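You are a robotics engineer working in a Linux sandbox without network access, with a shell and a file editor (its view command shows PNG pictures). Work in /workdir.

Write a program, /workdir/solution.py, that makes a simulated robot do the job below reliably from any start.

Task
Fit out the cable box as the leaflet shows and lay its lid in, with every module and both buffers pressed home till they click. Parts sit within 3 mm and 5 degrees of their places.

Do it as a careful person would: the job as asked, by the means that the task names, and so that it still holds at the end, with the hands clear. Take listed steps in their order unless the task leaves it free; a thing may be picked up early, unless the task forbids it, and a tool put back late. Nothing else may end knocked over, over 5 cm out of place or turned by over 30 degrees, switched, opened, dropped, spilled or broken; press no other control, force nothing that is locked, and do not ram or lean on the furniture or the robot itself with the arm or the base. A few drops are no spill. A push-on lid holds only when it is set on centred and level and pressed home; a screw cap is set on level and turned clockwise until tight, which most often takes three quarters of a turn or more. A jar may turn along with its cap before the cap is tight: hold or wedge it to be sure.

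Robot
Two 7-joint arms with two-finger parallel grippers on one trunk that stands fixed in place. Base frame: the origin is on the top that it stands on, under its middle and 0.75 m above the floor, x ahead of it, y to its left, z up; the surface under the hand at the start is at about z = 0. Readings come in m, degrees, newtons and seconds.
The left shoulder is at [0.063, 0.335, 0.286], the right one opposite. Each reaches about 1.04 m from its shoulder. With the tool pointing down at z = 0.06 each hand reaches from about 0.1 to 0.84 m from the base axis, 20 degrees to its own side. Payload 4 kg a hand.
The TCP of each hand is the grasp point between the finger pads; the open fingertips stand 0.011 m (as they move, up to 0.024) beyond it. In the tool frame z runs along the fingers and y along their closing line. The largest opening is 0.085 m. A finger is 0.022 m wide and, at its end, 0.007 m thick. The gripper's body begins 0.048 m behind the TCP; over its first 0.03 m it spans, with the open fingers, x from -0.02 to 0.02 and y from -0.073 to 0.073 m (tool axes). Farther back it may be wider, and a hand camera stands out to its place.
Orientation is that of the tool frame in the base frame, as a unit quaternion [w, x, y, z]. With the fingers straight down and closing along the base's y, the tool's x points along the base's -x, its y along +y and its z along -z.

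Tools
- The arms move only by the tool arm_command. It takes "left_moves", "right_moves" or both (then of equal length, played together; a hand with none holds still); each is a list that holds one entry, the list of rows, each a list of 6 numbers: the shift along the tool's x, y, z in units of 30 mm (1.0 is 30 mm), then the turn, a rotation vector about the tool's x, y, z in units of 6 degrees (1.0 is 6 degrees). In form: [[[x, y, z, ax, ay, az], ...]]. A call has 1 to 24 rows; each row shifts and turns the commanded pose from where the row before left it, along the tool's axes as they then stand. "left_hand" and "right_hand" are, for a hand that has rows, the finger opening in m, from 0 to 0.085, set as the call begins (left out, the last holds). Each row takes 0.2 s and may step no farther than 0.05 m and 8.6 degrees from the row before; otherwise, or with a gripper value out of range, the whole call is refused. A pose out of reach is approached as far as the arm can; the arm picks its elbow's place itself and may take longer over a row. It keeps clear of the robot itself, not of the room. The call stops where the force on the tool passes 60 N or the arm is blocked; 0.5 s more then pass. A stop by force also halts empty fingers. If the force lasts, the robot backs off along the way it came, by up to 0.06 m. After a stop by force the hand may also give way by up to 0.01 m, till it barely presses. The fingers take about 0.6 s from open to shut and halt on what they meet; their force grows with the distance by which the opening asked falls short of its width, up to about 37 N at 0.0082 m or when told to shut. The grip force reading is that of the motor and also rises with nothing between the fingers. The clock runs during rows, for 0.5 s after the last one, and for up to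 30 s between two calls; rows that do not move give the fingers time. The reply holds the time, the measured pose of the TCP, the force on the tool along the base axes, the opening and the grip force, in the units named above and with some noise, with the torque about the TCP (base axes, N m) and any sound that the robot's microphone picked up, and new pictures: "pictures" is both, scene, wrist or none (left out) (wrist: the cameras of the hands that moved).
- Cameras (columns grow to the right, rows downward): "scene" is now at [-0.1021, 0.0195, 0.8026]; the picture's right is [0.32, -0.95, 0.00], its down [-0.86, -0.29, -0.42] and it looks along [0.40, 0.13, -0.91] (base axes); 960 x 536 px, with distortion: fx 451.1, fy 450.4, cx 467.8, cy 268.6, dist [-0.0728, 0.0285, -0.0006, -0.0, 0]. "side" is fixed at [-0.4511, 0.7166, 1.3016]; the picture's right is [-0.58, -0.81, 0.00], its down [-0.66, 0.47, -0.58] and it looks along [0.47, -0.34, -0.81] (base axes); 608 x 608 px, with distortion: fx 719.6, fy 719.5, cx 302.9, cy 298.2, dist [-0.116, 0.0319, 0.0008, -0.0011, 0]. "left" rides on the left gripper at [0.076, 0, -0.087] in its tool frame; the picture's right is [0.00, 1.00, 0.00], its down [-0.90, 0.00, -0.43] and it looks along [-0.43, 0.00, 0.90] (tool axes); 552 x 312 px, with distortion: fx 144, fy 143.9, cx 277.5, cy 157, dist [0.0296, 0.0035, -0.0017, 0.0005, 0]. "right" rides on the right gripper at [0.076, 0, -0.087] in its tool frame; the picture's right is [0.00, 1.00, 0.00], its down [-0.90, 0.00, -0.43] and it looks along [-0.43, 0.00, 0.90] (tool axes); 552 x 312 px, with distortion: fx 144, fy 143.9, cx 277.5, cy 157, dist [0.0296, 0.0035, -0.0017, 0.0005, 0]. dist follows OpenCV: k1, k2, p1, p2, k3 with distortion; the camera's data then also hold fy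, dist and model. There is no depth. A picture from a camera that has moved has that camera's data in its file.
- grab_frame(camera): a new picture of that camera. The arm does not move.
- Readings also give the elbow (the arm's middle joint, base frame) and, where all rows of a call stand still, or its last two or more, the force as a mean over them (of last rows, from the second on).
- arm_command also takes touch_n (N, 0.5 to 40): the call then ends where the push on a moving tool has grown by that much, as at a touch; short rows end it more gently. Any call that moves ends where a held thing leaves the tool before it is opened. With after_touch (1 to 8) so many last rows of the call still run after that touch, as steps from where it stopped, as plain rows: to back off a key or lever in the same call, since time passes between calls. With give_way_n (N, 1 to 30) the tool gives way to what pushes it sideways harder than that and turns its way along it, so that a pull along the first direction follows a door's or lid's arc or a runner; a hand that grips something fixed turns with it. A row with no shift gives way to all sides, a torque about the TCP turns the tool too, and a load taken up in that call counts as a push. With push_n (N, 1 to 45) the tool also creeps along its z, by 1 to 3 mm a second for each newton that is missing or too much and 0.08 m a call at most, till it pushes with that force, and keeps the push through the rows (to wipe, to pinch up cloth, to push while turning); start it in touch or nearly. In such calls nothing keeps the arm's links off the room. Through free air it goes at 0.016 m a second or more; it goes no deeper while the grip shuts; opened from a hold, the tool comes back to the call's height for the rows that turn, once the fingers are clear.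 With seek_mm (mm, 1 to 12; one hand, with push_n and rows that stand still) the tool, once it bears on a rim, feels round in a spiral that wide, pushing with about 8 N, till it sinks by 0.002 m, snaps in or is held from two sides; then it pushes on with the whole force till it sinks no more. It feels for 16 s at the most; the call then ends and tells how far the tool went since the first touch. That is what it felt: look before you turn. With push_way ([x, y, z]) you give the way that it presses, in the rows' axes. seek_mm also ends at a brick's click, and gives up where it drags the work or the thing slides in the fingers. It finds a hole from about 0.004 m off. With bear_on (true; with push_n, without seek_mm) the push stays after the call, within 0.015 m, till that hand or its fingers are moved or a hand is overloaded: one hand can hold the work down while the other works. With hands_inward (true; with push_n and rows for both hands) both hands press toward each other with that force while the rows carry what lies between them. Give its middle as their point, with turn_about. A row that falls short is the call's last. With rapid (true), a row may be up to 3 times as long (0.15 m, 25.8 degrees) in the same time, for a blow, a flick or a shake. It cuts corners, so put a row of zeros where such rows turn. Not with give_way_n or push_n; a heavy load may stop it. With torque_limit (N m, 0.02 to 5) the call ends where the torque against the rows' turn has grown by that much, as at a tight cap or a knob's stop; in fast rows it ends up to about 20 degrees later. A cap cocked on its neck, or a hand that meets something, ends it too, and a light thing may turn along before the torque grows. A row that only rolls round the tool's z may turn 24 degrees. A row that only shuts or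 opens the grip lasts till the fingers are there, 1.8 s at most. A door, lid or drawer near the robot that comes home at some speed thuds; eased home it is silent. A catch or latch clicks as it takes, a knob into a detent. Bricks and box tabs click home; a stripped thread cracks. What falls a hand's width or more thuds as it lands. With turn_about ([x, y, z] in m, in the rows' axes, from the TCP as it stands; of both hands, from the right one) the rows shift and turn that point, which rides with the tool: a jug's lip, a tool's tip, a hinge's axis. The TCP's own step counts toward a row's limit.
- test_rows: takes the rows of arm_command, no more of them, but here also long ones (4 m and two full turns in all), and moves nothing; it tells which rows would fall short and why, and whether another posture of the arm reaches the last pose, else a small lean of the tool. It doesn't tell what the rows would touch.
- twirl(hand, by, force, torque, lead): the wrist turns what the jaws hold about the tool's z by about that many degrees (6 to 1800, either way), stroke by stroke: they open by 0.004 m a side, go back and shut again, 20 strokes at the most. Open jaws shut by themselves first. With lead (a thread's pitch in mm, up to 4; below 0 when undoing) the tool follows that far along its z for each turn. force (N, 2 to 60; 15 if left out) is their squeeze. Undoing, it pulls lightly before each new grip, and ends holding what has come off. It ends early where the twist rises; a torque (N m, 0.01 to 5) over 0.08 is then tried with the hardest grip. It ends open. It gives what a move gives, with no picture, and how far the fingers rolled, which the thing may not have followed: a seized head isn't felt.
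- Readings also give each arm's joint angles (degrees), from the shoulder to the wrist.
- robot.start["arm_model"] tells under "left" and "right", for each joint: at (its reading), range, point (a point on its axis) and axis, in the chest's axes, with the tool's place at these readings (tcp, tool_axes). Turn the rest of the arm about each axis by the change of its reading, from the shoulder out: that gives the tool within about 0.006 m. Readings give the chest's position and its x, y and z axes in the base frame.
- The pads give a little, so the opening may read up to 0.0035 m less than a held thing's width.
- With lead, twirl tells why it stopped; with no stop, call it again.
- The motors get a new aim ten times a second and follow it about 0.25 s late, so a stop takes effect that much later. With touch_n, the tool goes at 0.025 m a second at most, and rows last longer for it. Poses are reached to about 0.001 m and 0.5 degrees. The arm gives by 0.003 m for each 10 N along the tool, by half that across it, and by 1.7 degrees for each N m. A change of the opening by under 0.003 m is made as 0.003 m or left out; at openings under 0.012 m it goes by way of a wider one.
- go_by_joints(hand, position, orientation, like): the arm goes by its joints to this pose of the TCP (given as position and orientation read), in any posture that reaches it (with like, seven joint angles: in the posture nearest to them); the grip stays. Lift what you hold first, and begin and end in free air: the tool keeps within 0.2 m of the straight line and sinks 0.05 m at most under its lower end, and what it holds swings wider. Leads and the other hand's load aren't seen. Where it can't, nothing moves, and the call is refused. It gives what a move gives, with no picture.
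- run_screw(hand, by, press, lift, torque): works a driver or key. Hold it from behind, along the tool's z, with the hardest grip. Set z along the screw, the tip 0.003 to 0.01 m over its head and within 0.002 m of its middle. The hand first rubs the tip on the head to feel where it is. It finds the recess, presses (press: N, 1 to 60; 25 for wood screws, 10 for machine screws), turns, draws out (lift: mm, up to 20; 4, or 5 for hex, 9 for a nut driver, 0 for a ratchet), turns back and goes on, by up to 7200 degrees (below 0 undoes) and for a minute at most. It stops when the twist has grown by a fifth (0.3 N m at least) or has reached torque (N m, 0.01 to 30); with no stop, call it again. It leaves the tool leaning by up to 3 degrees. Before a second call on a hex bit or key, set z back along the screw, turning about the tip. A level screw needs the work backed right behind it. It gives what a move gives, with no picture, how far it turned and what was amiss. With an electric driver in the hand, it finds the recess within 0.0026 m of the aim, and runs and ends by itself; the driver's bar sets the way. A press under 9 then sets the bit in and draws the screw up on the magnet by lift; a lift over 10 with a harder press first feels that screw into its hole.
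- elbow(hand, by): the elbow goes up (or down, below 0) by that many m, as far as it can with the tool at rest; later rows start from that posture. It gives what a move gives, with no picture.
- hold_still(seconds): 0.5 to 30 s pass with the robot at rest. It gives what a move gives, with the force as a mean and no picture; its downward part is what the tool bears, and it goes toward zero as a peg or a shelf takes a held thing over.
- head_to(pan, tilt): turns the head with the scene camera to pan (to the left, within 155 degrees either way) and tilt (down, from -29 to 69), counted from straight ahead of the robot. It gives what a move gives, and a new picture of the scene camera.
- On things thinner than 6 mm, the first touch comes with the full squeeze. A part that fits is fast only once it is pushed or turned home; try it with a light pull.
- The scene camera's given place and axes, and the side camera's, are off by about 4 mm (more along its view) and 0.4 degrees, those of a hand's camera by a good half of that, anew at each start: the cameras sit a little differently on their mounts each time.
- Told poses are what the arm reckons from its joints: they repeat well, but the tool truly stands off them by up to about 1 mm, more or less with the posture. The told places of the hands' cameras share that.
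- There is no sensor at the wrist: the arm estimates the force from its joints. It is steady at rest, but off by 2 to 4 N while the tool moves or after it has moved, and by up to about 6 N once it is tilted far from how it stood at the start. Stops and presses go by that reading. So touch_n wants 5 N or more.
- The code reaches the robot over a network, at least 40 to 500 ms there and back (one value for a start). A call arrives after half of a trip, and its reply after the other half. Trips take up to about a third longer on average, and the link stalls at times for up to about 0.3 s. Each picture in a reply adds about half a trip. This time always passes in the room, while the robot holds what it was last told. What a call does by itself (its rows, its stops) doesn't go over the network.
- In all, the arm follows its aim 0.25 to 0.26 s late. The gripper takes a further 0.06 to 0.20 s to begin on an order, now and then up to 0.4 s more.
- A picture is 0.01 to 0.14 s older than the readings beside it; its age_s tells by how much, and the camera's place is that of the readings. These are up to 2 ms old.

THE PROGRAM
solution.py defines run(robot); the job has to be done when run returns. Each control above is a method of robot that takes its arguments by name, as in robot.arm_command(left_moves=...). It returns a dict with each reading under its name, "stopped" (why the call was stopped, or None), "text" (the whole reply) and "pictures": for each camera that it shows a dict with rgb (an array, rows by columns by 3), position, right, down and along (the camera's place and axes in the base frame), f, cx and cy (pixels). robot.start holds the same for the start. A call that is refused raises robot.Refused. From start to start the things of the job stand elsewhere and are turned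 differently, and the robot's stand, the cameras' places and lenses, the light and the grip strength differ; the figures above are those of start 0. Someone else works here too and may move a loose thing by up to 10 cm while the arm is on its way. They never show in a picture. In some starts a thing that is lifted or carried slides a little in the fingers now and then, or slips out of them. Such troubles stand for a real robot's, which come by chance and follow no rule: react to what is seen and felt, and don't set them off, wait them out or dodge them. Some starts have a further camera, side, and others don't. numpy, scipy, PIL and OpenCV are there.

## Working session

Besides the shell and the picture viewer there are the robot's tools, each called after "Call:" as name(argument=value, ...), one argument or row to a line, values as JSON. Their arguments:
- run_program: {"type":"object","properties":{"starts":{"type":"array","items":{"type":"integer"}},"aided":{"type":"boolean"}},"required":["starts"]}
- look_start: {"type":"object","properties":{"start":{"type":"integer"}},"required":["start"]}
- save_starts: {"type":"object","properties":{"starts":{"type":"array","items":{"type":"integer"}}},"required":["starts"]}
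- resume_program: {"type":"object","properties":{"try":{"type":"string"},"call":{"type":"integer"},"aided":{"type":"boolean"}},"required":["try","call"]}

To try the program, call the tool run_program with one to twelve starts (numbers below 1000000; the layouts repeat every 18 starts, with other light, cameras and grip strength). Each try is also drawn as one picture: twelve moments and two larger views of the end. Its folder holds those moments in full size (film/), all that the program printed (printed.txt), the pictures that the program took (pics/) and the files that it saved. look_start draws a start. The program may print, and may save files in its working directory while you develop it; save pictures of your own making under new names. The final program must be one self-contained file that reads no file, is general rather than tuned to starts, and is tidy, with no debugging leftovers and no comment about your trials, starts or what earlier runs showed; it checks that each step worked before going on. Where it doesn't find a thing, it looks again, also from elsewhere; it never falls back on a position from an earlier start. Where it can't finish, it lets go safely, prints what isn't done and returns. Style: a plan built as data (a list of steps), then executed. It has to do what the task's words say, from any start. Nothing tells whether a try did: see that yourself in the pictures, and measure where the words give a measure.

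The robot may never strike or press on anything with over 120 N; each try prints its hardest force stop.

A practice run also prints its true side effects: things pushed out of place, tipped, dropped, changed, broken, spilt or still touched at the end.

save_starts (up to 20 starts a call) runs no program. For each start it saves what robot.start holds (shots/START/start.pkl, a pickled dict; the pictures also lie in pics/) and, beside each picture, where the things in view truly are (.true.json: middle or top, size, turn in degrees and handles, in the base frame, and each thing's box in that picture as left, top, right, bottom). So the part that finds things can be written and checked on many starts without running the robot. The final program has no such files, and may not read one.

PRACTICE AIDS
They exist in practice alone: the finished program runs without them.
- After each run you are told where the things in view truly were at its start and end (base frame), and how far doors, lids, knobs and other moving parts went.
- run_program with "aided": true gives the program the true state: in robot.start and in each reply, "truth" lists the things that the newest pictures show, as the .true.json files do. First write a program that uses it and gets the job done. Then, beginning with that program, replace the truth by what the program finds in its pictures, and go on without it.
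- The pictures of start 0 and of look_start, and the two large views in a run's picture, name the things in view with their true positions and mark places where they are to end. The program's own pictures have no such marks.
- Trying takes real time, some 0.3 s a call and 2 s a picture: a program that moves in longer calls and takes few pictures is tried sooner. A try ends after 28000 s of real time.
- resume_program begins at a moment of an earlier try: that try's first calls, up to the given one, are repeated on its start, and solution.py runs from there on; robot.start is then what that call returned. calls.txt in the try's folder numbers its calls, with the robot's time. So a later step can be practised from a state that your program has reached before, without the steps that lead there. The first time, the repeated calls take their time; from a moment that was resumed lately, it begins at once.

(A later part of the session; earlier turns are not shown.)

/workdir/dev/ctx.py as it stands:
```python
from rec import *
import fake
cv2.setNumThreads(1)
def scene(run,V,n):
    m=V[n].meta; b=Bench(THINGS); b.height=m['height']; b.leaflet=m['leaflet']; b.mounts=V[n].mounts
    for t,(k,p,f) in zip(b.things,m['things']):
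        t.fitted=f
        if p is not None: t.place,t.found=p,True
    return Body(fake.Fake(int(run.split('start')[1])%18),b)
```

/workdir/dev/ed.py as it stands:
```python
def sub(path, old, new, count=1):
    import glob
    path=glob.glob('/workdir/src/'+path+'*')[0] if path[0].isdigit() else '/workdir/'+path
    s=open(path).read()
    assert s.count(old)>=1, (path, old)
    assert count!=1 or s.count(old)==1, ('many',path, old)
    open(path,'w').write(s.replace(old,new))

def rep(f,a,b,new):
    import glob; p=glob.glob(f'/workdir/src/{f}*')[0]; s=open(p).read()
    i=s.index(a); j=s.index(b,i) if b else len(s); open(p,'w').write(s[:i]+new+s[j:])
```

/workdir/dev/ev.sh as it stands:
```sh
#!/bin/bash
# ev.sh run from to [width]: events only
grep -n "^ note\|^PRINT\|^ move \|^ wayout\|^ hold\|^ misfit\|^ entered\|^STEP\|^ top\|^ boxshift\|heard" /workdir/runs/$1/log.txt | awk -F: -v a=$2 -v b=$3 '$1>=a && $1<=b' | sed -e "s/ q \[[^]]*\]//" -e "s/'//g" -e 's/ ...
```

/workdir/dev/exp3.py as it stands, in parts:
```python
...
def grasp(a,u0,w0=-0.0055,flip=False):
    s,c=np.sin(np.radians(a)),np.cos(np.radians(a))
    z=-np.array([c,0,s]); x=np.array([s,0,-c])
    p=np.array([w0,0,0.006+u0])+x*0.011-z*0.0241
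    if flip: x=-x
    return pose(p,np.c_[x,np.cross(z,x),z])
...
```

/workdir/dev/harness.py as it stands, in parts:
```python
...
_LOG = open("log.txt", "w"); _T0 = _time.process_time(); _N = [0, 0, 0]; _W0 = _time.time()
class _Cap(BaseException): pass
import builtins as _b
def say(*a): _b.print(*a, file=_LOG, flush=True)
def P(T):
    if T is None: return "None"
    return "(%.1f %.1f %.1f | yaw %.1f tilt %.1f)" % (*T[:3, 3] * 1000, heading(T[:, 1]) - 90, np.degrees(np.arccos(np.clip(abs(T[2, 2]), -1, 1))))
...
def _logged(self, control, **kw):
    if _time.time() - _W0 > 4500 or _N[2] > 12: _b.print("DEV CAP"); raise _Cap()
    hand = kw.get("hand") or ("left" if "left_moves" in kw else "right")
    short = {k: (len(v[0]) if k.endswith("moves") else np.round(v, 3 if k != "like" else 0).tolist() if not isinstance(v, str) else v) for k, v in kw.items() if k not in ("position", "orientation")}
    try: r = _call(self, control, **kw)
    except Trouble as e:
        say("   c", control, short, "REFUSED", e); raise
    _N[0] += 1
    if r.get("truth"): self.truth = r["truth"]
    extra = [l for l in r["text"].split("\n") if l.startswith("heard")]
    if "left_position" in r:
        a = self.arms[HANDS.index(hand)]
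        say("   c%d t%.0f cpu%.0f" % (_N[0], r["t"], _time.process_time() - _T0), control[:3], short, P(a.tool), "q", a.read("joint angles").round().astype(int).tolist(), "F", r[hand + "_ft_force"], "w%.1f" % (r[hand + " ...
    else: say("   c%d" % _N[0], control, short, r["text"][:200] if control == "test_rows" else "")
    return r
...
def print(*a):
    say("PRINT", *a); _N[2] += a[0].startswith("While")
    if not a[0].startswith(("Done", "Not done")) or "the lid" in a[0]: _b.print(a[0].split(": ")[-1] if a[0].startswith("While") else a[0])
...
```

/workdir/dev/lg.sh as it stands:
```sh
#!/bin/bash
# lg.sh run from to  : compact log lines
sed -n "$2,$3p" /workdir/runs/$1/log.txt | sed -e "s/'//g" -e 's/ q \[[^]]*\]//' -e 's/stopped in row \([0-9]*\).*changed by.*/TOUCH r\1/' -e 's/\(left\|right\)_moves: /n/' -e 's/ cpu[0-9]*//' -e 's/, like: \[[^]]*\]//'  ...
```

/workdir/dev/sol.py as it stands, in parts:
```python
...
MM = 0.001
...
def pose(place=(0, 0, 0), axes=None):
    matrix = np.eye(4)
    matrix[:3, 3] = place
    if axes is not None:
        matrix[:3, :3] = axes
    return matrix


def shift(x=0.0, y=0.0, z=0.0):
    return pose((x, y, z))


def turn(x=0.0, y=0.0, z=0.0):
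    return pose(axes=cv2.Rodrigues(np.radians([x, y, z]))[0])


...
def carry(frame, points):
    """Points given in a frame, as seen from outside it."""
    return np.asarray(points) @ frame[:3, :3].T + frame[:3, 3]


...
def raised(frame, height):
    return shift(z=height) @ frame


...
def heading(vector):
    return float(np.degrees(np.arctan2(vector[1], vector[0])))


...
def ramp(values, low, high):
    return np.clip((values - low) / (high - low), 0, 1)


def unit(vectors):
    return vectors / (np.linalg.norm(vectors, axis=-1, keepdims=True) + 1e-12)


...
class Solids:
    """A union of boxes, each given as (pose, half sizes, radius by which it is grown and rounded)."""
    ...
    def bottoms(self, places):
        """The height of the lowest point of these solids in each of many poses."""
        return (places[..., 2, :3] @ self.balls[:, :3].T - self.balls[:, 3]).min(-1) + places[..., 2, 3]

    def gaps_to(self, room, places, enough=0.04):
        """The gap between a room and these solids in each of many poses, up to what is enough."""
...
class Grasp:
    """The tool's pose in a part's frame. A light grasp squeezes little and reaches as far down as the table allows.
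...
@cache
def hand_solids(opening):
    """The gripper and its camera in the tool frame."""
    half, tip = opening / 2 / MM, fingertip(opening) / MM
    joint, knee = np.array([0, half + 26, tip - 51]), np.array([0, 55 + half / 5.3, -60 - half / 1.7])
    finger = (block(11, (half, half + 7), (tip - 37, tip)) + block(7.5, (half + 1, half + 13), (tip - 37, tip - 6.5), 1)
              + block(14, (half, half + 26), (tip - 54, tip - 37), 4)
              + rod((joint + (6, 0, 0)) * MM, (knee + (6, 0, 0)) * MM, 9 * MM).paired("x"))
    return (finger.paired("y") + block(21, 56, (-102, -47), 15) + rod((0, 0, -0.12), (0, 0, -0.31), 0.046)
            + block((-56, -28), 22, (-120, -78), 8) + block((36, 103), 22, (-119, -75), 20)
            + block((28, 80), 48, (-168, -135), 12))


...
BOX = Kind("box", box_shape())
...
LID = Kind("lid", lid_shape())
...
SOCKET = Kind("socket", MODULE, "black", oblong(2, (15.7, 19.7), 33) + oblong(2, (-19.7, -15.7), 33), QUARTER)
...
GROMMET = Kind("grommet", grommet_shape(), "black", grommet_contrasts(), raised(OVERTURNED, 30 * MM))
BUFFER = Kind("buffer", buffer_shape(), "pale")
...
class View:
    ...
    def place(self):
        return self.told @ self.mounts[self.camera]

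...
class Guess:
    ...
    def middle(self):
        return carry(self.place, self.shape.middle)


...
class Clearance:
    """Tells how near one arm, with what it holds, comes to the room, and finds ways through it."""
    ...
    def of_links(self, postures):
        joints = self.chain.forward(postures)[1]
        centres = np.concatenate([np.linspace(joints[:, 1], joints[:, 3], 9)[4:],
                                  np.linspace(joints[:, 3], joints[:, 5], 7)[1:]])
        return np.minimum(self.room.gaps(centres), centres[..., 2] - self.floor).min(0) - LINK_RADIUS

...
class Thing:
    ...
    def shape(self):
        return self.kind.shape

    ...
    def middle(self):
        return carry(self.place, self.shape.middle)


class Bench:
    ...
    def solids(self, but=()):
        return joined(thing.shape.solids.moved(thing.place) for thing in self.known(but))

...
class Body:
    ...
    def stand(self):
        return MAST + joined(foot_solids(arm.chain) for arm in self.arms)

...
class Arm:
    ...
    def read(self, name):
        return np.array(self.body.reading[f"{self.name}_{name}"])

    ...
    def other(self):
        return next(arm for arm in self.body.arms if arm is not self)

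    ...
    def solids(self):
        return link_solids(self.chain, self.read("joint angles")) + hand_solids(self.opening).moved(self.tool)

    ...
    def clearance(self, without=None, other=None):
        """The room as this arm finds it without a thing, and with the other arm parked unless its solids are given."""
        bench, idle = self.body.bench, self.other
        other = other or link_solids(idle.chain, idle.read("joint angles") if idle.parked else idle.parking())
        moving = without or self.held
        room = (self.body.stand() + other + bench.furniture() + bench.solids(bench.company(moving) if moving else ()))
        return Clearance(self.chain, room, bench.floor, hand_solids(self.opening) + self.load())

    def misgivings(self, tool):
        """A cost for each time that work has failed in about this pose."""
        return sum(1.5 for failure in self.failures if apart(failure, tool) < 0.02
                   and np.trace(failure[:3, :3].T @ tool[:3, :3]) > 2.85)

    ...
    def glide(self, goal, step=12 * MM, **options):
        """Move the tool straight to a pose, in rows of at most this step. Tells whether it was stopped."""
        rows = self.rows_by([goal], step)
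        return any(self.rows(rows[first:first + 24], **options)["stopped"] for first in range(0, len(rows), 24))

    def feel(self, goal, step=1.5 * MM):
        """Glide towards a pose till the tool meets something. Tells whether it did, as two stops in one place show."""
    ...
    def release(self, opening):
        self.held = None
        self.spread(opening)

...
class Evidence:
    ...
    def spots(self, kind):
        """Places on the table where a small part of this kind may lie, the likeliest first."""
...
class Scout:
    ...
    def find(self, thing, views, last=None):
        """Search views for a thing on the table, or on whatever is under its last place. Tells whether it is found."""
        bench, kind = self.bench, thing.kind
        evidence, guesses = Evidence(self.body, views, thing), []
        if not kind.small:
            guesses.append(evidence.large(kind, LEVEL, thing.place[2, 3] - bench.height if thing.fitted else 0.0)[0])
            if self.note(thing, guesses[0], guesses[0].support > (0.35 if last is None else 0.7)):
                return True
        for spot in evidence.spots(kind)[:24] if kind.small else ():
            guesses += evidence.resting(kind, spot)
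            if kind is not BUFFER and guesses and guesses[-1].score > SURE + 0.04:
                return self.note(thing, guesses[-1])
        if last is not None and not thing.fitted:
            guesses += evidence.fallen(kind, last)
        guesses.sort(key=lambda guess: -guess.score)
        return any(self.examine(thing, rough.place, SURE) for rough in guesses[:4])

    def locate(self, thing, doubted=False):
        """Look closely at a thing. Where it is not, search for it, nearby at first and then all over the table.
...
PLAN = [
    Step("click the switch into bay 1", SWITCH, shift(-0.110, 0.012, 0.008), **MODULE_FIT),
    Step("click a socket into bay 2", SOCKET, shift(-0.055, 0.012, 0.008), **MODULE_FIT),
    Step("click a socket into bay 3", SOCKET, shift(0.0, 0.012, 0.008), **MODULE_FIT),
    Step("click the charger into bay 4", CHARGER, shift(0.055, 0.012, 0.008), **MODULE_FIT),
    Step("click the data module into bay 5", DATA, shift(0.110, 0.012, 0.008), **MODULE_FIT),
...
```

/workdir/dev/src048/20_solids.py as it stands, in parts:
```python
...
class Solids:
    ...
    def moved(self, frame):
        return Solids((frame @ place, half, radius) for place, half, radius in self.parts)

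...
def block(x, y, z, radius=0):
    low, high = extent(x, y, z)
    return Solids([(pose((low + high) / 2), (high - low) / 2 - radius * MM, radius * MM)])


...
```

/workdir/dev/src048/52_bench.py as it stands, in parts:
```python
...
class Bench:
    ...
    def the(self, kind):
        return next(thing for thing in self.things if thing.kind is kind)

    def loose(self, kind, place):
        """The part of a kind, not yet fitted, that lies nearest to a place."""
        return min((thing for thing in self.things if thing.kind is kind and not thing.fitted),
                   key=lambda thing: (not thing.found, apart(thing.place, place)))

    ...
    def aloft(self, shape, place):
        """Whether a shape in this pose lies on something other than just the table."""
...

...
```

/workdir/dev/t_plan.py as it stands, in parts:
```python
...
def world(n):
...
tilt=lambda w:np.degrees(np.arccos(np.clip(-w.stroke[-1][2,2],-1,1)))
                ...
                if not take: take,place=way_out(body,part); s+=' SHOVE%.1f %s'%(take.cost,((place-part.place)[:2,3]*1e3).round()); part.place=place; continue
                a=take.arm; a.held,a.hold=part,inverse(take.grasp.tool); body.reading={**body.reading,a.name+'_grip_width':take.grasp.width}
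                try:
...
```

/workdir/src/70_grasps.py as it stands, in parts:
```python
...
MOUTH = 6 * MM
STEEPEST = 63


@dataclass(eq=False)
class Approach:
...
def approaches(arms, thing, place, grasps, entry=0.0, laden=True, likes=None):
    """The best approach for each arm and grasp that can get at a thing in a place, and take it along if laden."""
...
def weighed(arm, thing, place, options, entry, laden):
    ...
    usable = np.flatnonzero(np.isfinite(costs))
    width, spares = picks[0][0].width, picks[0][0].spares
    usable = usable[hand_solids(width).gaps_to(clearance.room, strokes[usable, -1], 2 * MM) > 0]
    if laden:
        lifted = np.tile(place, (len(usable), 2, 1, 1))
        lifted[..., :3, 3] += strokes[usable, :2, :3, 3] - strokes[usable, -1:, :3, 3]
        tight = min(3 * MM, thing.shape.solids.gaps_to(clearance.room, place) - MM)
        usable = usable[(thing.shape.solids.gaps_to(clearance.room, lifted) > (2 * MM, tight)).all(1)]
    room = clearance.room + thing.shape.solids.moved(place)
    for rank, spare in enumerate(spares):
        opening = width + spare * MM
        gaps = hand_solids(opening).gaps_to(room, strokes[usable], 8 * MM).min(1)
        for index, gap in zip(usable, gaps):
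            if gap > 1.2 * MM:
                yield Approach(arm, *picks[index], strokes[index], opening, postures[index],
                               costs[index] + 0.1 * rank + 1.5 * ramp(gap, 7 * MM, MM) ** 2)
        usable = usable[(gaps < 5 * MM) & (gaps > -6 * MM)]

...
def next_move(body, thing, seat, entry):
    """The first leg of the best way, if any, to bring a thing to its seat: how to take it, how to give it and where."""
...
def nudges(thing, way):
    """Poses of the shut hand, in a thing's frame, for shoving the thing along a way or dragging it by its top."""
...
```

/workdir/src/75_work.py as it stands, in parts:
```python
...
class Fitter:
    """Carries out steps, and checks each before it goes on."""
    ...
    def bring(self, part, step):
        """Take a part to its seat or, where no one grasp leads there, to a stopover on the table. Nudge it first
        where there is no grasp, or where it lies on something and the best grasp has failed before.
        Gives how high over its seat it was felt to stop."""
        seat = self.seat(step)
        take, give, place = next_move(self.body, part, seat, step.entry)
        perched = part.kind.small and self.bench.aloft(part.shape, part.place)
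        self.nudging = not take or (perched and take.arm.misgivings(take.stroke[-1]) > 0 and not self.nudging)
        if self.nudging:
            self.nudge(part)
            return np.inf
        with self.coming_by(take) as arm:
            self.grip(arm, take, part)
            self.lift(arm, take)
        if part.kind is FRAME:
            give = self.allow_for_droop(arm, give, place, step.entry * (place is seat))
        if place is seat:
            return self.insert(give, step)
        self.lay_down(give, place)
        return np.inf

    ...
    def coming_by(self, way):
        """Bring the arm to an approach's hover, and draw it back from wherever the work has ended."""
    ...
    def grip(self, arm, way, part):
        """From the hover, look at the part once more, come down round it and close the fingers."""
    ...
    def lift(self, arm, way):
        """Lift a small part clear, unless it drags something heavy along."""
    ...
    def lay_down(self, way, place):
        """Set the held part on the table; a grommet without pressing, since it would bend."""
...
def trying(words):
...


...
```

```bash
cd /workdir/dev && cat > x_set.py <<'EOF'
_res2 = Fitter.prepare
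def _set(self):
    _res2(self); b = self.bench
    exec(open('/workdir/dev/set.txt').read())
Fitter.prepare = _set
EOF
cat > set.txt <<'EOF'
t = [t for t in b.things if t.kind is GROMMET and not t.fitted][0]
t.place = pose((0.381, -0.074, b.height + 0.003)) @ GROMMET.shape.rests[1]
EOF
echo "051_start158 6" > resume.txt; cat build.py | head -30; sed -i 's/_N\[2\] > 12/_N[2] > _MAXT/; s/^class _Cap/_MAXT = 16\nclass _Cap/' harness.py; echo "_MAXT = 2" > x_short.py; python build.py harness resume x_one x_set x_short
```

```text
import glob,sys,os
os.chdir('/workdir')
s='\n\n'.join(open(f).read() for f in sorted(glob.glob('src/*.py')))
open('dev/sol.py','w').write(s)
a=sys.argv[1:]
if a==['final']: open('solution.py','w').write(s)
elif a: open('solution.py','w').write(s+''.join('\n\n'+open(f'dev/{n}.py').read() for n in a))
```

Call:
resume_program(
  try="050_start158",
  call=400,
)

```text
start 158: the program ran to its end; ended at 1148 s after 104 calls; force stops 0; side effects: none; picture: runs/052_start158/film.png
truly, at the start (base frame, m): cable box middle [0.179, 0.135, 0.028], turned 84.0 degrees; cord grommet middle [0.286, 0.419, 0.014], turned -28.0 degrees; cord grommet middle [0.223, 0.398, 0.014], turned -83.0 degrees; flap frame middle [0.465, 0.356, 0.01], turned -96.0 degrees; flap lid middle [0.414, -0.092, 0.008], turned 92.0 degrees; switch module middle [0.255, -0.16, 0.015], turned 126.0 degrees; socket module middle [0.177, -0.103, 0.015], turned -112.0 degrees; socket module middle [0.206, -0.263, 0.015], turned 175.0 degrees; charger module middle [0.209, -0.355, 0.015], turned 155.0 degrees; data module middle [0.056, -0.146, 0.015], turned 20.0 degrees; lid buffer middle [0.302, 0.502, 0.005], turned -149.0 degrees; lid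 buffer middle [0.153, 0.366, 0.005], turned 85.0 degrees; buffer holder middle [0.338, 0.37, 0.005], turned -97.0 degrees; cable box leaflet middle [0.624, 0.074, 0.131], turned -97.0 degrees
truly, at the end (base frame, m): cable box middle [0.179, 0.138, 0.028], turned 84.0 degrees; cord grommet middle [0.195, 0.296, 0.042], turned 84.0 degrees; cord grommet middle [0.162, -0.019, 0.042], turned -96.0 degrees; flap frame middle [0.465, 0.356, 0.01], turned -96.0 degrees; flap lid middle [0.414, -0.092, 0.008], turned 92.0 degrees; switch module middle [0.155, 0.03, 0.024], turned 84.0 degrees; socket module middle [0.161, 0.085, 0.024], turned -96.0 degrees; socket module middle [0.167, 0.14, 0.024], turned 84.0 degrees; charger module middle [0.172, 0.194, 0.023], turned -96.0 degrees; data module middle [0.178, 0.249, 0.024], turned -96.0 degrees; lid buffer middle [0.302, 0.502, 0.005], turned -149.0 degrees; lid buffer middle [0.153, 0.366, 0.005], turned 85.0 degrees
```

```bash
cd /workdir/dev && ./lg.sh 052_start158 1 75 140 | grep -v "go_ "; ./ev.sh 052_start158 76 400 | grep "move\|PRINT"
```

```text
STEP slide a grommet into the right notch call 336
c338 t930 arm {n1, pictures: wrist} (348.7 -74.2 62.7 -179.9 0.2) F [-0.4, -0.5, -0.8] w0.0 v0
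c340 t932 arm {n1, pictures: wrist} (303.6 -126.9 38.1 -209.7 0.3) F [1.9, 0.4, -0.8] w0.0 v1
note box (176.7 134.5 -1.2 84.2 0.0) sup 0.98 shown 64 score 0.00 ok
note grommet (413.4 -82.2 1.9 14.6 32.6) sup 0.28 shown 143 score 0.22 REJECTED
c342 t936 arm {n1, pictures: wrist} (357.5 -60.2 123.2 -210.2 0.2) F [-1.9, -0.8, 0.4] w0.0 v2
c344 t939 arm {n1, pictures: wrist} (280.4 -90.9 94.6 -240.0 0.1) F [1.7, -0.9, 0.5] w0.0 v3
c346 t943 arm {n1, pictures: wrist} (345.0 21.8 94.3 -180.1 0.1) F [-0.3, -1.4, -0.3] w0.0 v4
c348 t948 arm {n1, pictures: wrist} (290.9 -26.4 169.1 -224.9 0.1) F [-0.8, -0.6, 0.3] w0.0 v5
c350 t952 arm {n1, pictures: wrist} (280.5 -116.2 169.0 -180.1 0.3) F [0.5, -0.6, -0.4] w0.0 v6
c355 t964 arm {n1, pictures: wrist} (368.9 -126.4 168.3 -180.1 0.1) F [1.5, 0.2, -0.5] w0.0 v7
c357 t967 arm {n1, pictures: wrist} (279.7 -116.4 168.7 -135.1 0.2) F [0.1, 1.4, -0.3] w0.0 v8
c358 grab_frame {camera: scene} v9
c359 grab_frame {camera: side} v10
note box (178.2 134.7 -1.2 84.2 0.0) sup 0.81 shown 1018 score 0.00 ok
note grommet (268.8 423.5 -1.2 -203.6 0.0) sup 0.79 shown 26 score 0.52 ok
c361 t973 arm {n1, pictures: wrist} (243.7 380.6 54.9 -120.2 20.1) F [0.3, -0.5, 0.5] w0.0 v11
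c363 t977 arm {n1, pictures: wrist} (276.4 330.4 43.7 -150.0 0.4) F [-0.1, 0.4, 0.4] w0.0 v12
note grommet (268.8 422.7 28.8 -203.1 0.0) sup 0.88 shown 139 score 0.66 ok
move grommet right via (269.6 -134.3 17.7 -135.0 90.0) take 1.3 (264.0 411.5 32.9 -113.1 45.0) op32 give 1.4 (272.5 -137.2 29.8 -225.0 45.0)
c364 t991 arm {n1, right_hand: 0.032} (276.3 330.4 43.7 -150.0 0.4) F [-0.1, 0.6, 0.5] w31.8
c368 t999 arm {n1, pictures: wrist} (247.3 372.7 81.0 -113.0 44.9) F [2.3, 0.1, 0.0] w31.8 v13
note grommet (268.8 422.6 28.8 -203.1 0.0) sup 0.88 shown 33 score 0.00 ok
c369 t1000 arm {n1} (247.5 372.7 82.3 -113.5 44.9) F [2.0, 0.6, -1.0] w31.8
c370 t1003 arm {n13, touch_n: 6} (263.3 410.9 38.5 -113.0 45.0) F [1.7, 0.7, -1.0] w31.8
c371 t1004 arm {n2, touch_n: 6} (264.2 411.7 33.1 -113.0 45.1) F [2.1, -0.1, -0.2] w31.8
c372 t1005 arm {n1, right_hand: 0.0} (264.0 411.8 33.0 -113.0 45.1) F [1.8, -0.1, 0.0] w11.8
c373 t1006 arm {n2, touch_n: 12} (264.7 410.9 38.8 -113.0 45.1) F [2.1, -0.4, -0.1] w11.8
c374 t1007 arm {n3, touch_n: 12} (260.7 404.2 47.7 -113.3 45.1) F [1.7, 1.3, 0.0] w11.8
c375 t1009 arm {n5} (246.6 372.4 80.6 -113.4 44.6) F [1.9, 0.8, -1.0] w11.8
c381 t1021 arm {n12, touch_n: 6} (272.7 -137.7 35.4 -225.1 44.7) F [-0.8, 0.7, -1.7] w11.5
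c382 t1022 arm {n4, touch_n: 6} (272.1 -136.6 30.9 -224.9 44.9) F [-1.0, 0.7, -1.6] w11.5
c383 t1024 arm {n1, right_hand: 0.032} (272.2 -136.8 30.4 -224.9 44.9) F [-0.5, 0.1, -1.9] w32.6
c384 t1024 arm {n1} (272.6 -136.8 35.8 -224.9 44.9) F [-0.7, 0.3, -1.9] w32.6
c385 t1026 arm {n6} (301.7 -167.1 78.2 -225.0 45.0) F [-1.0, 1.2, -2.0] w32.6
c387 t1030 arm {n1, pictures: wrist} (248.2 -129.7 81.1 -149.9 20.0) F [-0.6, -0.3, 0.4] w32.6 v14

79: move grommet left SEAT take 0.9 (247.2 -111.7 32.5 -225.9 30.0) op32 give 2.3 (209.1 290.9 57.4 -185.8 60.0) op24 0.5s
146:PRINT Done: slide a grommet into the right notch.
```

```bash
cd /workdir/dev && grep -n "def aloft" -A4 ../src/52_bench.py; cat > t_g2.py <<'EOF'
from t_plan import *
b,body=world(14); box=b.the(BOX)
for st in PLAN[:6]:
    seat=box.place@st.seat; p=b.loose(st.kind,seat); p.place,p.found,p.fitted=seat,True,True
p=b.loose(GROMMET,box.place); st=PLAN[6]
for z in (2.5,3,3.5):
    p.place=pose((0.3805,-0.0745,b.height+z*MM))@p.shape.rests[1]
    ws=sorted(approaches(body.arms,p,p.place,p.shape.grasps).values(),key=lambda w:w.cost)
    d=lambda w:'%s c%.1f t%.0f w%.0f tip%.1f;'%(w.arm.name[0],w.cost,tilt(w),w.grasp.width*1e3,(hand_solids(w.grasp.width).bottoms(w.stroke[-1])-b.height)*1e3)
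    print(z,len(ws),*map(d,ws[:10])); print('  ->',d(next_move(body,p,box.place@st.seat,st.entry)[0]))
EOF
OMP_NUM_THREADS=1 python t_g2.py; grep -h -B1 "_hand': 0.026}\|_hand': 0.027}" ../runs/0[345]*/log.txt | grep -v "^--" | sed -e 's/.*arm //' -e 's/| yaw//' -e "s/'//g" -e 's/stopped.*/TOUCH/' | paste - - | grep "w3[89]" | sed -e 's/{[^}]*}//g' -e 's/F \[[^]]*\]//g' | cut -c1-130 | head -30
```

```text
57:    def aloft(self, shape, place):
58-        """Whether a shape in this pose lies on something other than just the table."""
59-        flat = any(place[2, :3] @ (rest @ like)[2, :3] > 0.99 for rest in shape.rests for like in shape.likes)
60-        return not flat or shape.solids.bottoms(place) > self.height + 2 * MM
61-
2.5 32 l c2.4 t0 w30 tip12.8; l c2.4 t0 w30 tip12.8; r c2.5 t0 w30 tip12.8; r c2.5 t0 w30 tip12.8; r c2.7 t0 w30 tip12.8; r c2.7 t0 w30 tip12.8; l c2.7 t0 w30 tip12.8; l c2.7 t0 w30 tip12.8; l c2.8 t15 w30 tip9.8; l c2.8 t15 w30 tip9.8;
  -> l c2.4 t0 w30 tip12.8;
3 32 l c2.4 t0 w30 tip13.3; l c2.4 t0 w30 tip13.3; r c2.5 t0 w30 tip13.3; r c2.5 t0 w30 tip13.3; l c2.6 t15 w30 tip10.3; l c2.6 t15 w30 tip10.3; r c2.7 t0 w30 tip13.3; r c2.7 t0 w30 tip13.3; l c2.7 t0 w30 tip13.3; l c2.7 t0 w30 tip13.3;
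  -> l c2.4 t0 w30 tip13.3;
3.5 32 l c2.4 t0 w30 tip13.8; l c2.4 t0 w30 tip13.8; r c2.5 t0 w30 tip13.8; r c2.5 t0 w30 tip13.8; l c2.5 t15 w30 tip10.8; l c2.5 t15 w30 tip10.8; r c2.6 t15 w30 tip10.8; r c2.6 t15 w30 tip10.8; l c2.7 t15 w30 tip10.8; l c2.7 t15 w30 tip10.8;
  -> l c2.4 t0 w30 tip13.8;
 (-257.5 25.7 13.8  73.2 tilt 0.4) q [135, 43, -1, 108, 1, 30, -30]  w38.8  TOUCH	 (-257.4 25.7 14.9  72.8 tilt 0.3) q [135, 42, -
 (-242.9 137.0 13.9  82.1 tilt 0.2) q [147, 37, 0, 123, 1, 19, -50]  w38.8  TOUCH	 (-243.0 137.0 14.7  82.1 tilt 0.0) q [147, 37, 
 (277.9 -156.9 16.5  -134.8 tilt 30.0) q [41, 47, 0, 110, 3, 53, 2]  w38.8  TOUCH	 (277.9 -156.5 17.4  -134.8 tilt 30.0) q [41, 47
 (278.0 -157.2 16.5  -134.6 tilt 30.1) q [40, 47, -1, 110, 4, 54, 1]  w38.8  TOUCH	 (277.8 -156.8 17.4  -134.2 tilt 30.1) q [40, 4
 (278.7 -156.3 16.6  -134.3 tilt 29.8) q [40, 47, -1, 110, 4, 53, 1]  w38.8  TOUCH	 (278.4 -155.8 17.4  -134.3 tilt 29.8) q [40, 4
 (278.5 -155.6 16.7  -134.0 tilt 29.9) q [40, 47, -2, 109, 4, 54, 1]  w38.8  TOUCH	 (278.9 -155.6 17.6  -134.0 tilt 29.9) q [40, 4
 (173.9 -8.4 21.5  -248.8 tilt 29.9) q [69, 52, -2, 93, 0, 65, -2]  w38.9  TOUCH	 (173.8 -8.4 22.4  -248.8 tilt 30.4) q [69, 52, -
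 (201.4 346.8 20.9  -215.8 tilt 30.1) q [65, 65, -2, 58, -35, 56, -81]  w38.4  TOUCH	 (201.0 346.7 21.7  -216.0 tilt 30.1) q [65, 
 (-49.1 -235.6 15.4  -154.6 tilt 30.0) q [83, 52, -5, 96, -51, 32, -68]  w38.7  TOUCH	 (-49.1 -235.7 16.2  -154.5 tilt 30.2) q [83
 (142.9 -139.2 23.4  -216.1 tilt 30.0) q [68, 60, -2, 72, -15, 74, -26]  w38.7  TOUCH	 (143.3 -139.4 24.2  -216.1 tilt 30.0) q [68
 (-89.2 159.7 16.5  -207.4 tilt 44.8) q [80, 52, -4, 117, -99, 38, -15]  w38.8  TOUCH	 (-89.5 159.7 17.4  -207.4 tilt 44.8) q [80,
 (-118.7 123.3 20.6  71.4 tilt 0.1) q [130, 32, -1, 139, 2, 9, -24]  w38.8   	 (-119.3 123.3 21.6  71.4 tilt 0.0) q [130, 32, -1, 
 (-225.4 54.0 16.6  -135.5 tilt 45.0) q [154, 57, 2, 95, 51, 57, -148]  w38.8  TOUCH	 (-225.5 53.7 17.4  -135.6 tilt 45.1) q [154,
 (-187.7 -68.7 16.9  -158.0 tilt 45.0) q [159, 56, 2, 98, 31, 65, -160]  w38.8  TOUCH	 (-187.5 -68.4 17.2  -158.1 tilt 45.1) q [15
 (-43.1 243.8 18.1  62.3 tilt 30.4) q [127, 42, -1, 137, -8, 31, -2]  w38.8  TOUCH	 (-43.8 243.8 18.9  62.3 tilt 30.4) q [127, 42,
 (264.8 -191.4 35.2  1.1 tilt 6.8) q [65, 52, 0, 77, -7, 54, 118]  w38.9   	 (264.8 -191.4 35.2  1.1 tilt 6.9) q [65, 52, 0, 77, -
 (384.6 212.2 41.2  -207.8 tilt 37.6) q [12, 53, 0, 90, -9, 74, 27]  w38.9   	 (385.3 212.0 42.2  -207.8 tilt 37.6) q [12, 53, 0, 
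 (383.8 212.4 41.5  -27.1 tilt 37.8) q [13, 53, 2, 90, -11, 74, -151]  w39.1   	 (384.4 212.4 42.4  -27.1 tilt 37.7) q [13, 53, 2,
 (383.5 213.2 42.8  -205.6 tilt 37.6) q [11, 53, 0, 91, -10, 73, 27]  w39.1   	 (383.4 213.2 42.7  -205.6 tilt 37.6) q [11, 53, 0,
 (3.9 -105.5 23.1  47.2 tilt 30.0) q [94, 60, -23, 78, 31, 78, 6]  w38.7  TOUCH	 (4.3 -106.1 24.1  47.2 tilt 29.9) q [94, 60, -23,
 (240.5 -120.0 23.3  -179.7 tilt 30.3) q [30, 44, -2, 116, -19, 47, -16]  w38.7  TOUCH	 (240.8 -119.7 23.9  -179.6 tilt 30.3) q [3
 (-38.0 121.2 16.1  -102.5 tilt 0.3) q [89, 46, -20, 103, 25, 36, -47]  w39.1  TOUCH	 (-38.3 121.6 17.0  -102.5 tilt 0.2) q [89, 4
 (329.1 268.3 16.6  -135.6 tilt 44.9) q [76, 55, 0, 104, -50, -28, 23]  w39.7  TOUCH	 (329.6 268.1 17.3  -135.6 tilt 45.0) q [76, 
 (165.4 238.2 21.2  -170.2 tilt 30.1) q [66, 66, -1, 57, -25, 76, -46]  w38.7  TOUCH	 (165.9 237.9 22.4  -170.2 tilt 30.1) q [66, 
```

```bash
cd /workdir/dev && python - <<'EOF'
from ed import sub, rep
sub('75','''        blocked = arm.feel(mouth, 5 * MM)
        if not blocked and hand_solids(grasp.width).bottoms(tool) < self.bench.height + 2.5 * MM:''','''        blocked, tips = arm.feel(mouth, 5 * MM), hand_solids(grasp.width).bottoms(tool)
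        if not blocked and tips < self.bench.height + 2.5 * MM:''')
sub('75','''            blocked = arm.feel(tool, 3 * MM)
        if blocked:''','''            blocked = arm.feel(tool, 3 * MM)
            if grasp.light and not blocked:
                arm.feel(raised(tool, min(part.middle[2] - 6 * MM - tips, 0)))
        if blocked:''')
sub('25','''A light grasp squeezes little and reaches as far down as the table allows.''','''A light grasp squeezes little and feels its way well down round the part.''')
EOF
python build.py; cat > t_g3.py <<'EOF'
from t_plan import *
for n,kind,x,y,arm in ((11,GROMMET,158,369,1),(2,GROMMET,159,-326,0),(16,SOCKET,118,-252,0)):
    b,body=world(n)
    p=min((t for t in b.things if t.kind is kind),key=lambda t:np.linalg.norm(t.middle[:2]*1e3-(x,y)))
    a=body.arms[arm]; ws=sorted(approaches([a],p,p.place,p.shape.grasps).values(),key=lambda w:w.cost)
    S=body.stand()+a.other.solids()
    for w in ws[:6]: print(n,'c%.1f'%w.cost,P(w.stroke[-1]),(hand_solids(w.opening).gaps_to(S,w.stroke[::2],.1)*1e3).round().astype(int),(Clearance(a.chain,S,-1,None).of_links(w.posture[None])*1e3).round())
EOF
OMP_NUM_THREADS=1 python t_g3.py; grep "^ move grommet" ../runs/024_start65/log.txt ../runs/049_start119/log.txt ../runs/037_start92/log.txt | cut -c9-130
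```

```text
11 c0.5 (157.8 369.1 29.7 | yaw 132.9 tilt 165.0) [7 8 8] [40.]
11 c0.5 (157.8 369.1 29.7 | yaw 132.9 tilt 165.0) [7 8 8] [40.]
11 c0.8 (160.6 366.1 28.0 | yaw -47.1 tilt 150.0) [21 10 12] [70.]
11 c0.8 (160.6 366.1 28.0 | yaw -47.1 tilt 150.0) [21 10 12] [70.]
11 c0.8 (160.6 366.1 28.0 | yaw 132.9 tilt 150.0) [42 19 19] [70.]
11 c0.8 (160.6 366.1 28.0 | yaw 132.9 tilt 150.0) [42 19 19] [70.]
2 c0.9 (160.4 -321.9 36.2 | yaw 66.6 tilt 150.0) [15  6  7] [69.]
2 c0.9 (160.4 -321.9 36.2 | yaw 66.6 tilt 150.0) [15  6  7] [69.]
2 c1.3 (161.2 -320.1 39.7 | yaw 66.6 tilt 150.0) [16  7  8] [69.]
2 c1.3 (161.2 -320.1 39.7 | yaw 66.6 tilt 150.0) [16  7  8] [69.]
2 c1.6 (158.7 -325.7 37.9 | yaw -113.4 tilt 165.0) [2 6 6] [41.]
2 c1.6 (158.7 -325.7 37.9 | yaw -113.4 tilt 165.0) [2 6 6] [41.]
16 c0.8 (118.7 -252.1 38.5 | yaw 174.0 tilt 150.0) [6 6 6] [70.]
16 c0.8 (118.7 -252.1 38.5 | yaw 174.0 tilt 150.0) [6 6 6] [70.]
16 c0.9 (112.2 -244.1 38.5 | yaw -96.0 tilt 150.0) [55 25 25] [69.]
16 c0.9 (112.2 -244.1 38.5 | yaw -96.0 tilt 150.0) [55 25 25] [69.]
16 c1.0 (112.2 -244.1 38.5 | yaw 84.0 tilt 150.0) [18  6  9] [69.]
16 c1.0 (112.2 -244.1 38.5 | yaw 84.0 tilt 150.0) [18  6  9] [69.]
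024_start65/log.txt: move grommet right SEAT take 2.4 (100.8 57.5 28.4 | yaw -211.8 tilt 30.0) op19 give 0.8 (175.6 7.3 56
024_start65/log.txt: move grommet right SEAT take 0.5 (158.3 368.9 30.1 | yaw -227.4 tilt 15.0) op32 give 0.4 (350.1 -258.
024_start65/log.txt: move grommet right SEAT take 2.0 (158.5 368.9 30.1 | yaw -227.0 tilt 15.0) op32 give 0.4 (350.1 -258.
024_start65/log.txt: move grommet right SEAT take 0.8 (161.2 366.0 28.4 | yaw -46.8 tilt 30.0) op32 give 2.5 (353.6 -255.8
049_start119/log.txt: move grommet right SEAT take 2.2 (101.4 56.8 28.3 | yaw -212.0 tilt 30.0) op19 give 0.8 (175.8 8.2 5
049_start119/log.txt: move grommet right SEAT take 0.5 (158.7 368.2 30.0 | yaw -226.9 tilt 15.0) op32 give 0.4 (349.6 -257
049_start119/log.txt: move grommet right SEAT take 0.8 (161.6 365.7 28.3 | yaw -46.8 tilt 30.0) op32 give 2.5 (353.0 -255.
037_start92/log.txt: move grommet left SEAT take 1.3 (159.4 -325.6 38.4 | yaw -114.1 tilt 15.0) op32 give 0.5 (196.7 -132.
037_start92/log.txt: move grommet left SEAT take 0.9 (160.5 -321.5 36.6 | yaw 66.4 tilt 30.0) op32 give 1.1 (205.0 -122.4 
037_start92/log.txt: move grommet right SEAT take 0.9 (252.2 -350.8 36.6 | yaw -135.2 tilt 30.0) op32 give 0.8 (450.1 -324
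```

```bash
cd /workdir/dev && cat > t_g3.py <<'EOF'
from t_plan import *
def row(n,w,S):
    ps=hand_solids(w.opening).parts
    print(n,'c%.1f'%w.cost,'yaw %.0f t%.0f'%(heading(w.stroke[-1][:,1])-90,tilt(w)),[int(Solids(q).gaps_to(S,w.stroke[::2],.1).min()*1e3) for q in [ps[:-5]]+[[x] for x in ps[-5:]]])
print('fingers palm body back camera module')
for n,kind,x,y,arm in ((11,GROMMET,158,369,1),(2,GROMMET,159,-326,0),(16,SOCKET,118,-252,0)):
    b,body=world(n)
    p=min((t for t in b.things if t.kind is kind),key=lambda t:np.linalg.norm(t.middle[:2]*1e3-(x,y)))
    a=body.arms[arm]; ws=sorted(approaches([a],p,p.place,p.shape.grasps).values(),key=lambda w:w.cost)
    for w in ws[:6:2]: row(n,w,body.stand())
b,body=world(5); box=b.the(BOX)
for st in PLAN[:9]:
    seat=box.place@st.seat; p=b.loose(st.kind,seat); p.place,p.found,p.fitted=seat,True,True
p=b.loose(BUFFER,box.place); p.place=pose((15*MM,-71*MM,b.height))@turn(z=70)@p.shape.rests[0]
for w in sorted(approaches(body.arms,p,p.place,p.shape.grasps).values(),key=lambda w:w.cost)[:5]: row('149',w,body.stand())
b,body=world(12); p=min((t for t in b.things if t.kind is BUFFER),key=lambda t:np.linalg.norm(t.middle[:2]))
for w in sorted(approaches(body.arms,p,p.place,p.shape.grasps).values(),key=lambda w:w.cost):
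    if tilt(w)>59 or w.cost<1.5: row('156',w,body.stand())
EOF
OMP_NUM_THREADS=1 python t_g3.py | head -30
```

```text
fingers palm body back camera module
11 c0.5 yaw -227 t15 [7, 9, 6, 12, 71, 53]
11 c0.8 yaw -47 t30 [19, 30, 47, 92, 21, 10]
11 c0.8 yaw -227 t30 [19, 30, 47, 42, 100, 100]
2 c0.9 yaw 67 t30 [16, 28, 43, 91, 15, 5]
2 c1.3 yaw 67 t30 [17, 30, 43, 92, 15, 6]
2 c1.6 yaw -113 t15 [2, 3, 1, 4, 67, 53]
16 c0.8 yaw -186 t30 [6, 23, 24, 15, 91, 87]
16 c0.9 yaw -96 t30 [24, 56, 58, 44, 65, 70]
16 c1.0 yaw 84 t30 [24, 56, 58, 100, 6, 28]
156 c4.1 yaw -125 t60 [22, 65, 93, 100, 73, 100]
```

```bash
cd /workdir/dev && (OMP_NUM_THREADS=1 timeout 560 python t_plan.py 0 2 4 9 11 12 13 16 > /tmp/before.txt 2>&1 &) ; sleep 20; python - <<'EOF'
from ed import sub, rep
sub('70','''    room = clearance.room + thing.shape.solids.moved(place)
    for rank''','''    room, gripper = clearance.room + thing.shape.solids.moved(place), gripper_solids(width + min(spares) * MM)
    costs[usable] += 1.5 * ramp(gripper.gaps_to(arm.body.stand(), strokes[usable, ::2], SHYNESS).min(1), SHYNESS, 7 * MM)
    for rank''')
sub('70','''STEEPEST = 63
''','''STEEPEST = 63
# About how far the robot keeps its grippers from its own body.
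SHYNESS = 15 * MM
''')
sub('25','''@cache
def hand_solids(opening):
    """The gripper and its camera in the tool frame."""
''','''@cache
def gripper_solids(opening):
    """The gripper in the tool frame."""
''')
sub('25','''            + block((-56, -28), 22, (-120, -78), 8) + block((36, 103), 22, (-119, -75), 20)
            + block((28, 80), 48, (-168, -135), 12))
''','''            + block((-56, -28), 22, (-120, -78), 8))


@cache
def hand_solids(opening):
    """The gripper with its camera."""
    return gripper_solids(opening) + block((36, 103), 22, (-119, -75), 20) + block((28, 80), 48, (-168, -135), 12)
''')
sub('75','''        """Take a part to its seat or, where no one grasp leads there, to a stopover on the table. Nudge it first
        where there is no grasp, or where it lies on something and the best grasp has failed before.
        Gives how high over its seat it was felt to stop."""''','''        """Take a part to its seat or, where no one grasp leads there, to a stopover on the table. Nudge it first
        where there is no grasp, or where the best one keeps failing; for a part that lies on something, once is enough.
        Gives how high over its seat it was felt to stop."""''')
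sub('75','''        perched = part.kind.small and self.bench.aloft(part.shape, part.place)
        self.nudging = not take or (perched and take.arm.misgivings(take.stroke[-1]) > 0 and not self.nudging)
''','''        patience = 0 if self.bench.aloft(part.shape, part.place) else 2
        balky = take and part.kind.small and take.arm.misgivings(take.stroke[-1]) > patience
        self.nudging = not take or (balky and not self.nudging)
''')
sub('64','''        for spot in evidence.spots(kind)[:24] if kind.small else ():
''','''        former = [] if last is None else [carry(last, kind.shape.middle)]
        for spot in [*evidence.spots(kind)[:24], *former] if kind.small else ():
''')
EOF
cd ..; awk 'length>120{print FILENAME": "FNR}' src/*.py; sed -n '/def gaps_to/,/^$/p' src/20_solids.py; sed -n '/^class Thing/,/^class Bench/p;/def loose/,/^$/p;/def lose/,/^$/p' src/52_bench.py
```

```text
src/70_grasps.py: 61
    def gaps_to(self, room, places, enough=0.04):
        """The gap between a room and these solids in each of many poses, up to what is enough."""
        flat = places.reshape(-1, 4, 4)
        centres = self.balls[:, :3] @ flat[:, :3, :3].transpose(0, 2, 1) + flat[:, None, :3, 3]
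        lows, highs = (centres - self.balls[:, 3:]).min(1), (centres + self.balls[:, 3:]).max(1)
        nearest = np.full(len(flat), enough)
        for part in room.parts:
            place, half, radius = part
            span = np.abs(place[:3, :3]) @ half + radius
            near = np.maximum(lows - place[:3, 3] - span, place[:3, 3] - span - highs).max(1) < nearest
            if near.any():
                gaps = Solids([part]).gaps(centres[near]) - self.balls[:, 3]
                nearest[near] = np.minimum(nearest[near], gaps.min(1))
        return nearest.reshape(places.shape[:-2])

class Thing:
    kind: Kind
    place: np.ndarray = field(default_factory=pose)
    found: bool = False
    fitted: bool = False

    @property
    def shape(self):
        return self.kind.shape

    @property
    def middle(self):
        return carry(self.place, self.shape.middle)


class Bench:
    def loose(self, kind, place):
        """The part of a kind, not yet fitted, that lies nearest to a place."""
        return min((thing for thing in self.things if thing.kind is kind and not thing.fitted),
                   key=lambda thing: (not thing.found, apart(thing.place, place)))

    def lose(self, thing):
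        for other in self.company(thing):
            other.found = False
```

```bash
cd /workdir/dev && python - <<'EOF'
from ed import sub, rep
sub('70','''    room, gripper = clearance.room + thing.shape.solids.moved(place), gripper_solids(width + min(spares) * MM)
    costs[usable] += 1.5 * ramp(gripper.gaps_to(arm.body.stand(), strokes[usable, ::2], SHYNESS).min(1), SHYNESS, 7 * MM)
''','''    berths = gripper_solids(width + min(spares) * MM).gaps_to(arm.body.stand(), strokes[usable, ::2], BERTH)
    costs[usable] += 1.5 * ramp(berths.min(1), BERTH, BERTH / 2)
    room = clearance.room + thing.shape.solids.moved(place)
''')
sub('70','SHYNESS = 15','BERTH = 15')
EOF
sleep 200; cat /tmp/before.txt | cut -c1-330; pgrep -f t_plan
```

```text
Traceback (most recent call last):
  File "/workdir/dev/t_plan.py", line 31, in <module>
    r=a.clearance().route(take.posture,give.posture,b.peril,2); pts=a.chain.forward(np.vstack([np.linspace(p,q,9) for p,q in zip(r,r[1:])]))[0][:,:3,3]; x,y,_=within(b.leaflet,pts).T; bo=np.min([x+.6,.6-x,y+.7])*1e3
      ~~~~~~~~~~~^^
  File "/workdir/dev/sol.py", line 1152, in clearance
    return Clearance(self.chain, room, bench.floor, hand_solids(self.opening) + self.load())
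                                                                                ~~~~~~~~~^^
  File "/workdir/dev/sol.py", line 1139, in load
    pinch, holds = pose(self.grasp.tool[:3, 3]), [self.hold]
                        ^^^^^^^^^^^^^^^
AttributeError: 'NoneType' object has no attribute 'tool'
```

```bash
cd /workdir/dev && sed -i 's/a.held,a.hold=part,inverse(take.grasp.tool);/a.held,a.hold,a.grasp=part,inverse(take.grasp.tool),take.grasp;/' t_plan.py && (OMP_NUM_THREADS=1 timeout 560 python t_plan.py 2 4 9 11 12 13 16 > /tmp/before.txt 2>&1 &) ; sleep 15; python build.py; OMP_NUM_THREADS=1 timeout 540 python t_plan.py 2 4 9 11 12 13 16 > /tmp/after.txt 2>&1; git diff --no-index --word-diff=plain -U0 /tmp/before.txt /tmp/after.txt 2>/dev/null | cut -c1-420 || diff /tmp/before.txt /tmp/after.txt | cut -c1-300
```

```text
(no output)
```

```bash
cd /workdir/dev && sleep 20; wc -l /tmp/before.txt /tmp/after.txt; diff <(cut -d' ' -f1,3- /tmp/before.txt) <(cut -d' ' -f1,3- /tmp/after.txt) | cut -c1-420
```

```text
   7 /tmp/before.txt
   7 /tmp/after.txt
  14 total
2,4c2,4
< 4 gr [z154 b45] R0.3/1.3@15 | bu R2.5/1.7 R2.2/1.8@30 | bu L3.0/1.7 R2.9/2.0@30
< 9 SHIFT (-25.0 0.0 0.0 | yaw 0.0 tilt 0.0) 40s | SHIFT (-0.0 -25.0 0.0 | yaw 0.0 tilt 0.0) 74s | bu R1.4/1.3 R2.2/2.0@30 | bu L3.4/2.6 R0.1/0.1 R2.2/1.6@30
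< 11 bu L1.0/1.4 [z179 b24] R2.6/1.5@30 | bu R1.3/1.4 R2.6/1.5@30
---
> 4 gr [z154 b45] R0.3/1.3@15 | bu R4.0/1.7 R2.2/1.8@30 | bu L3.2/1.7 R2.9/2.0@30
> 9 SHIFT (-25.0 0.0 0.0 | yaw 0.0 tilt 0.0) 42s | SHIFT (-0.0 -25.0 0.0 | yaw 0.0 tilt 0.0) 75s | bu R2.8/1.3 R2.2/2.0@30 | bu L3.4/2.6 R0.1/0.1 R2.2/1.6@30
> 11 bu L1.4/1.3 R2.6/1.5@30 | bu R1.3/1.4 R2.6/1.5@30
```

```bash
cd /workdir/dev && cat > x_place.py <<'EOF'
_carry2 = Fitter.carry_out
def _placed(self, step):
    b = self.bench; part = b.loose(step.kind, self.seat(step))
    if step.kind in (GROMMET, BUFFER):
      with trying("arrange"):
        self.scout.locate(part)
        if step.kind is GROMMET:
            lid = b.the(LID).place
            target = lid @ shift(0.02, 0.034, 0.0085) @ turn(z=-90) @ turn(y=50)
            while True:
                take, give, place = next_move(self.body, part, target, 0.0)
                with self.coming_by(take) as arm: self.grip(arm, take, part); self.lift(arm, take)
                if place is target: break
                self.lay_down(give, place); self.scout.locate(part)
            with self.coming_by(give) as arm: arm.feel(give.stroke[-1], 4 * MM); arm.release(give.opening)
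        else:
            out = unit(part.middle * (1, 1, 0)); tools = nudges(part, -out)
            ways = approaches(self.body.arms, part, part.place, [Grasp(t, 0, 0, (0,)) for t in tools if (part.place @ t)[:3, 2] @ out < -0.4], laden=False, likes=[pose()])
            way = min(ways.values(), key=lambda w: w.cost + 3 * abs(w.stroke[-1][:3, 0] @ out))
            with self.coming_by(way) as arm:
                arm.feel(way.stroke[2], 5 * MM); arm.feel(way.stroke[-1])
                arm.glide(pose(-out * (np.linalg.norm(part.middle[:2]) - 0.068)) @ arm.tool, 1 * MM)
            part.place = pose(-out * (np.linalg.norm(part.middle[:2]) - 0.07)) @ part.place
      say("PRINT ARRANGED")
    _carry2(self, step)
Fitter.carry_out = _placed
EOF
echo "051_start158 5" > resume.txt; echo "del PLAN[2:]" > x_two.py; python build.py harness resume x_two x_place; grep STEP ../runs/051_start158/log.txt | sed -n 6p
```

```text
STEP slide a grommet into the left notch call 298
```

Call:
resume_program(
  try="051_start158",
  call=298,
)

```text
start 158: the program ran to its end; ended at 1272 s after 247 calls; force stops 0; side effects: cbox grommet0 is still touched; picture: runs/053_start158/film.png
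truly, at the start (base frame, m): cable box middle [0.179, 0.135, 0.028], turned 84.0 degrees; cord grommet middle [0.286, 0.419, 0.014], turned -28.0 degrees; cord grommet middle [0.223, 0.398, 0.014], turned -83.0 degrees; flap frame middle [0.465, 0.356, 0.01], turned -96.0 degrees; flap lid middle [0.414, -0.092, 0.008], turned 92.0 degrees; switch module middle [0.255, -0.16, 0.015], turned 126.0 degrees; socket module middle [0.177, -0.103, 0.015], turned -112.0 degrees; socket module middle [0.206, -0.263, 0.015], turned 175.0 degrees; charger module middle [0.209, -0.355, 0.015], turned 155.0 degrees; data module middle [0.056, -0.146, 0.015], turned 20.0 degrees; lid buffer middle [0.302, 0.502, 0.005], turned -149.0 degrees; lid buffer middle [0.153, 0.366, 0.005], turned 85.0 degrees; buffer holder middle [0.338, 0.37, 0.005], turned -97.0 degrees; cable box leaflet middle [0.624, 0.074, 0.131], turned -97.0 degrees
truly, at the end (base frame, m): cable box middle [0.182, 0.136, 0.028], turned 82.0 degrees; cord grommet middle [0.19, 0.293, 0.137], turned 84.0 degrees; cord grommet middle [0.159, -0.021, 0.042], turned 82.0 degrees; flap frame middle [0.465, 0.356, 0.01], turned -96.0 degrees; flap lid middle [0.414, -0.092, 0.008], turned 92.0 degrees; switch module middle [0.155, 0.029, 0.023], turned 82.0 degrees; socket module middle [0.162, 0.083, 0.023], turned -98.0 degrees; socket module middle [0.17, 0.137, 0.024], turned 82.0 degrees; charger module middle [0.178, 0.192, 0.023], turned -98.0 degrees; data module middle [0.186, 0.246, 0.024], turned -98.0 degrees; lid buffer middle [0.302, 0.502, 0.005], turned -149.0 degrees; lid buffer middle [0.153, 0.366, 0.005], turned 85.0 degrees; buffer holder middle [0.338, 0.37, 0.005], turned -97.0 degrees
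the grommet slipped out of the fingers.
the grommet does not go in.
there is no place to lay the grommet down.
there is no place to lay the grommet down.
there is no place to lay the grommet down.
there is no place to lay the grommet down.
there is no place to lay the grommet down.
there is no place to lay the grommet down.
there is no place to lay the grommet down.
there is no place to lay the grommet down.
there is no place to lay the grommet down.
there is no place to lay the grommet down.
there is no place to lay the grommet down.
there is no place to lay the grommet down.
there is no place to lay the grommet down.
there is no place to lay the grommet down.
there is no place to lay the grommet down.
there is no place to lay the grommet down.
there is no place to lay the grommet down.
there is no place to lay the grommet down.
there is no place to lay the grommet down.
there is no place to lay the grommet down.
there is no place to lay the grommet down.
Stopped: the grommet is not in its seat.
DEV CAP
```

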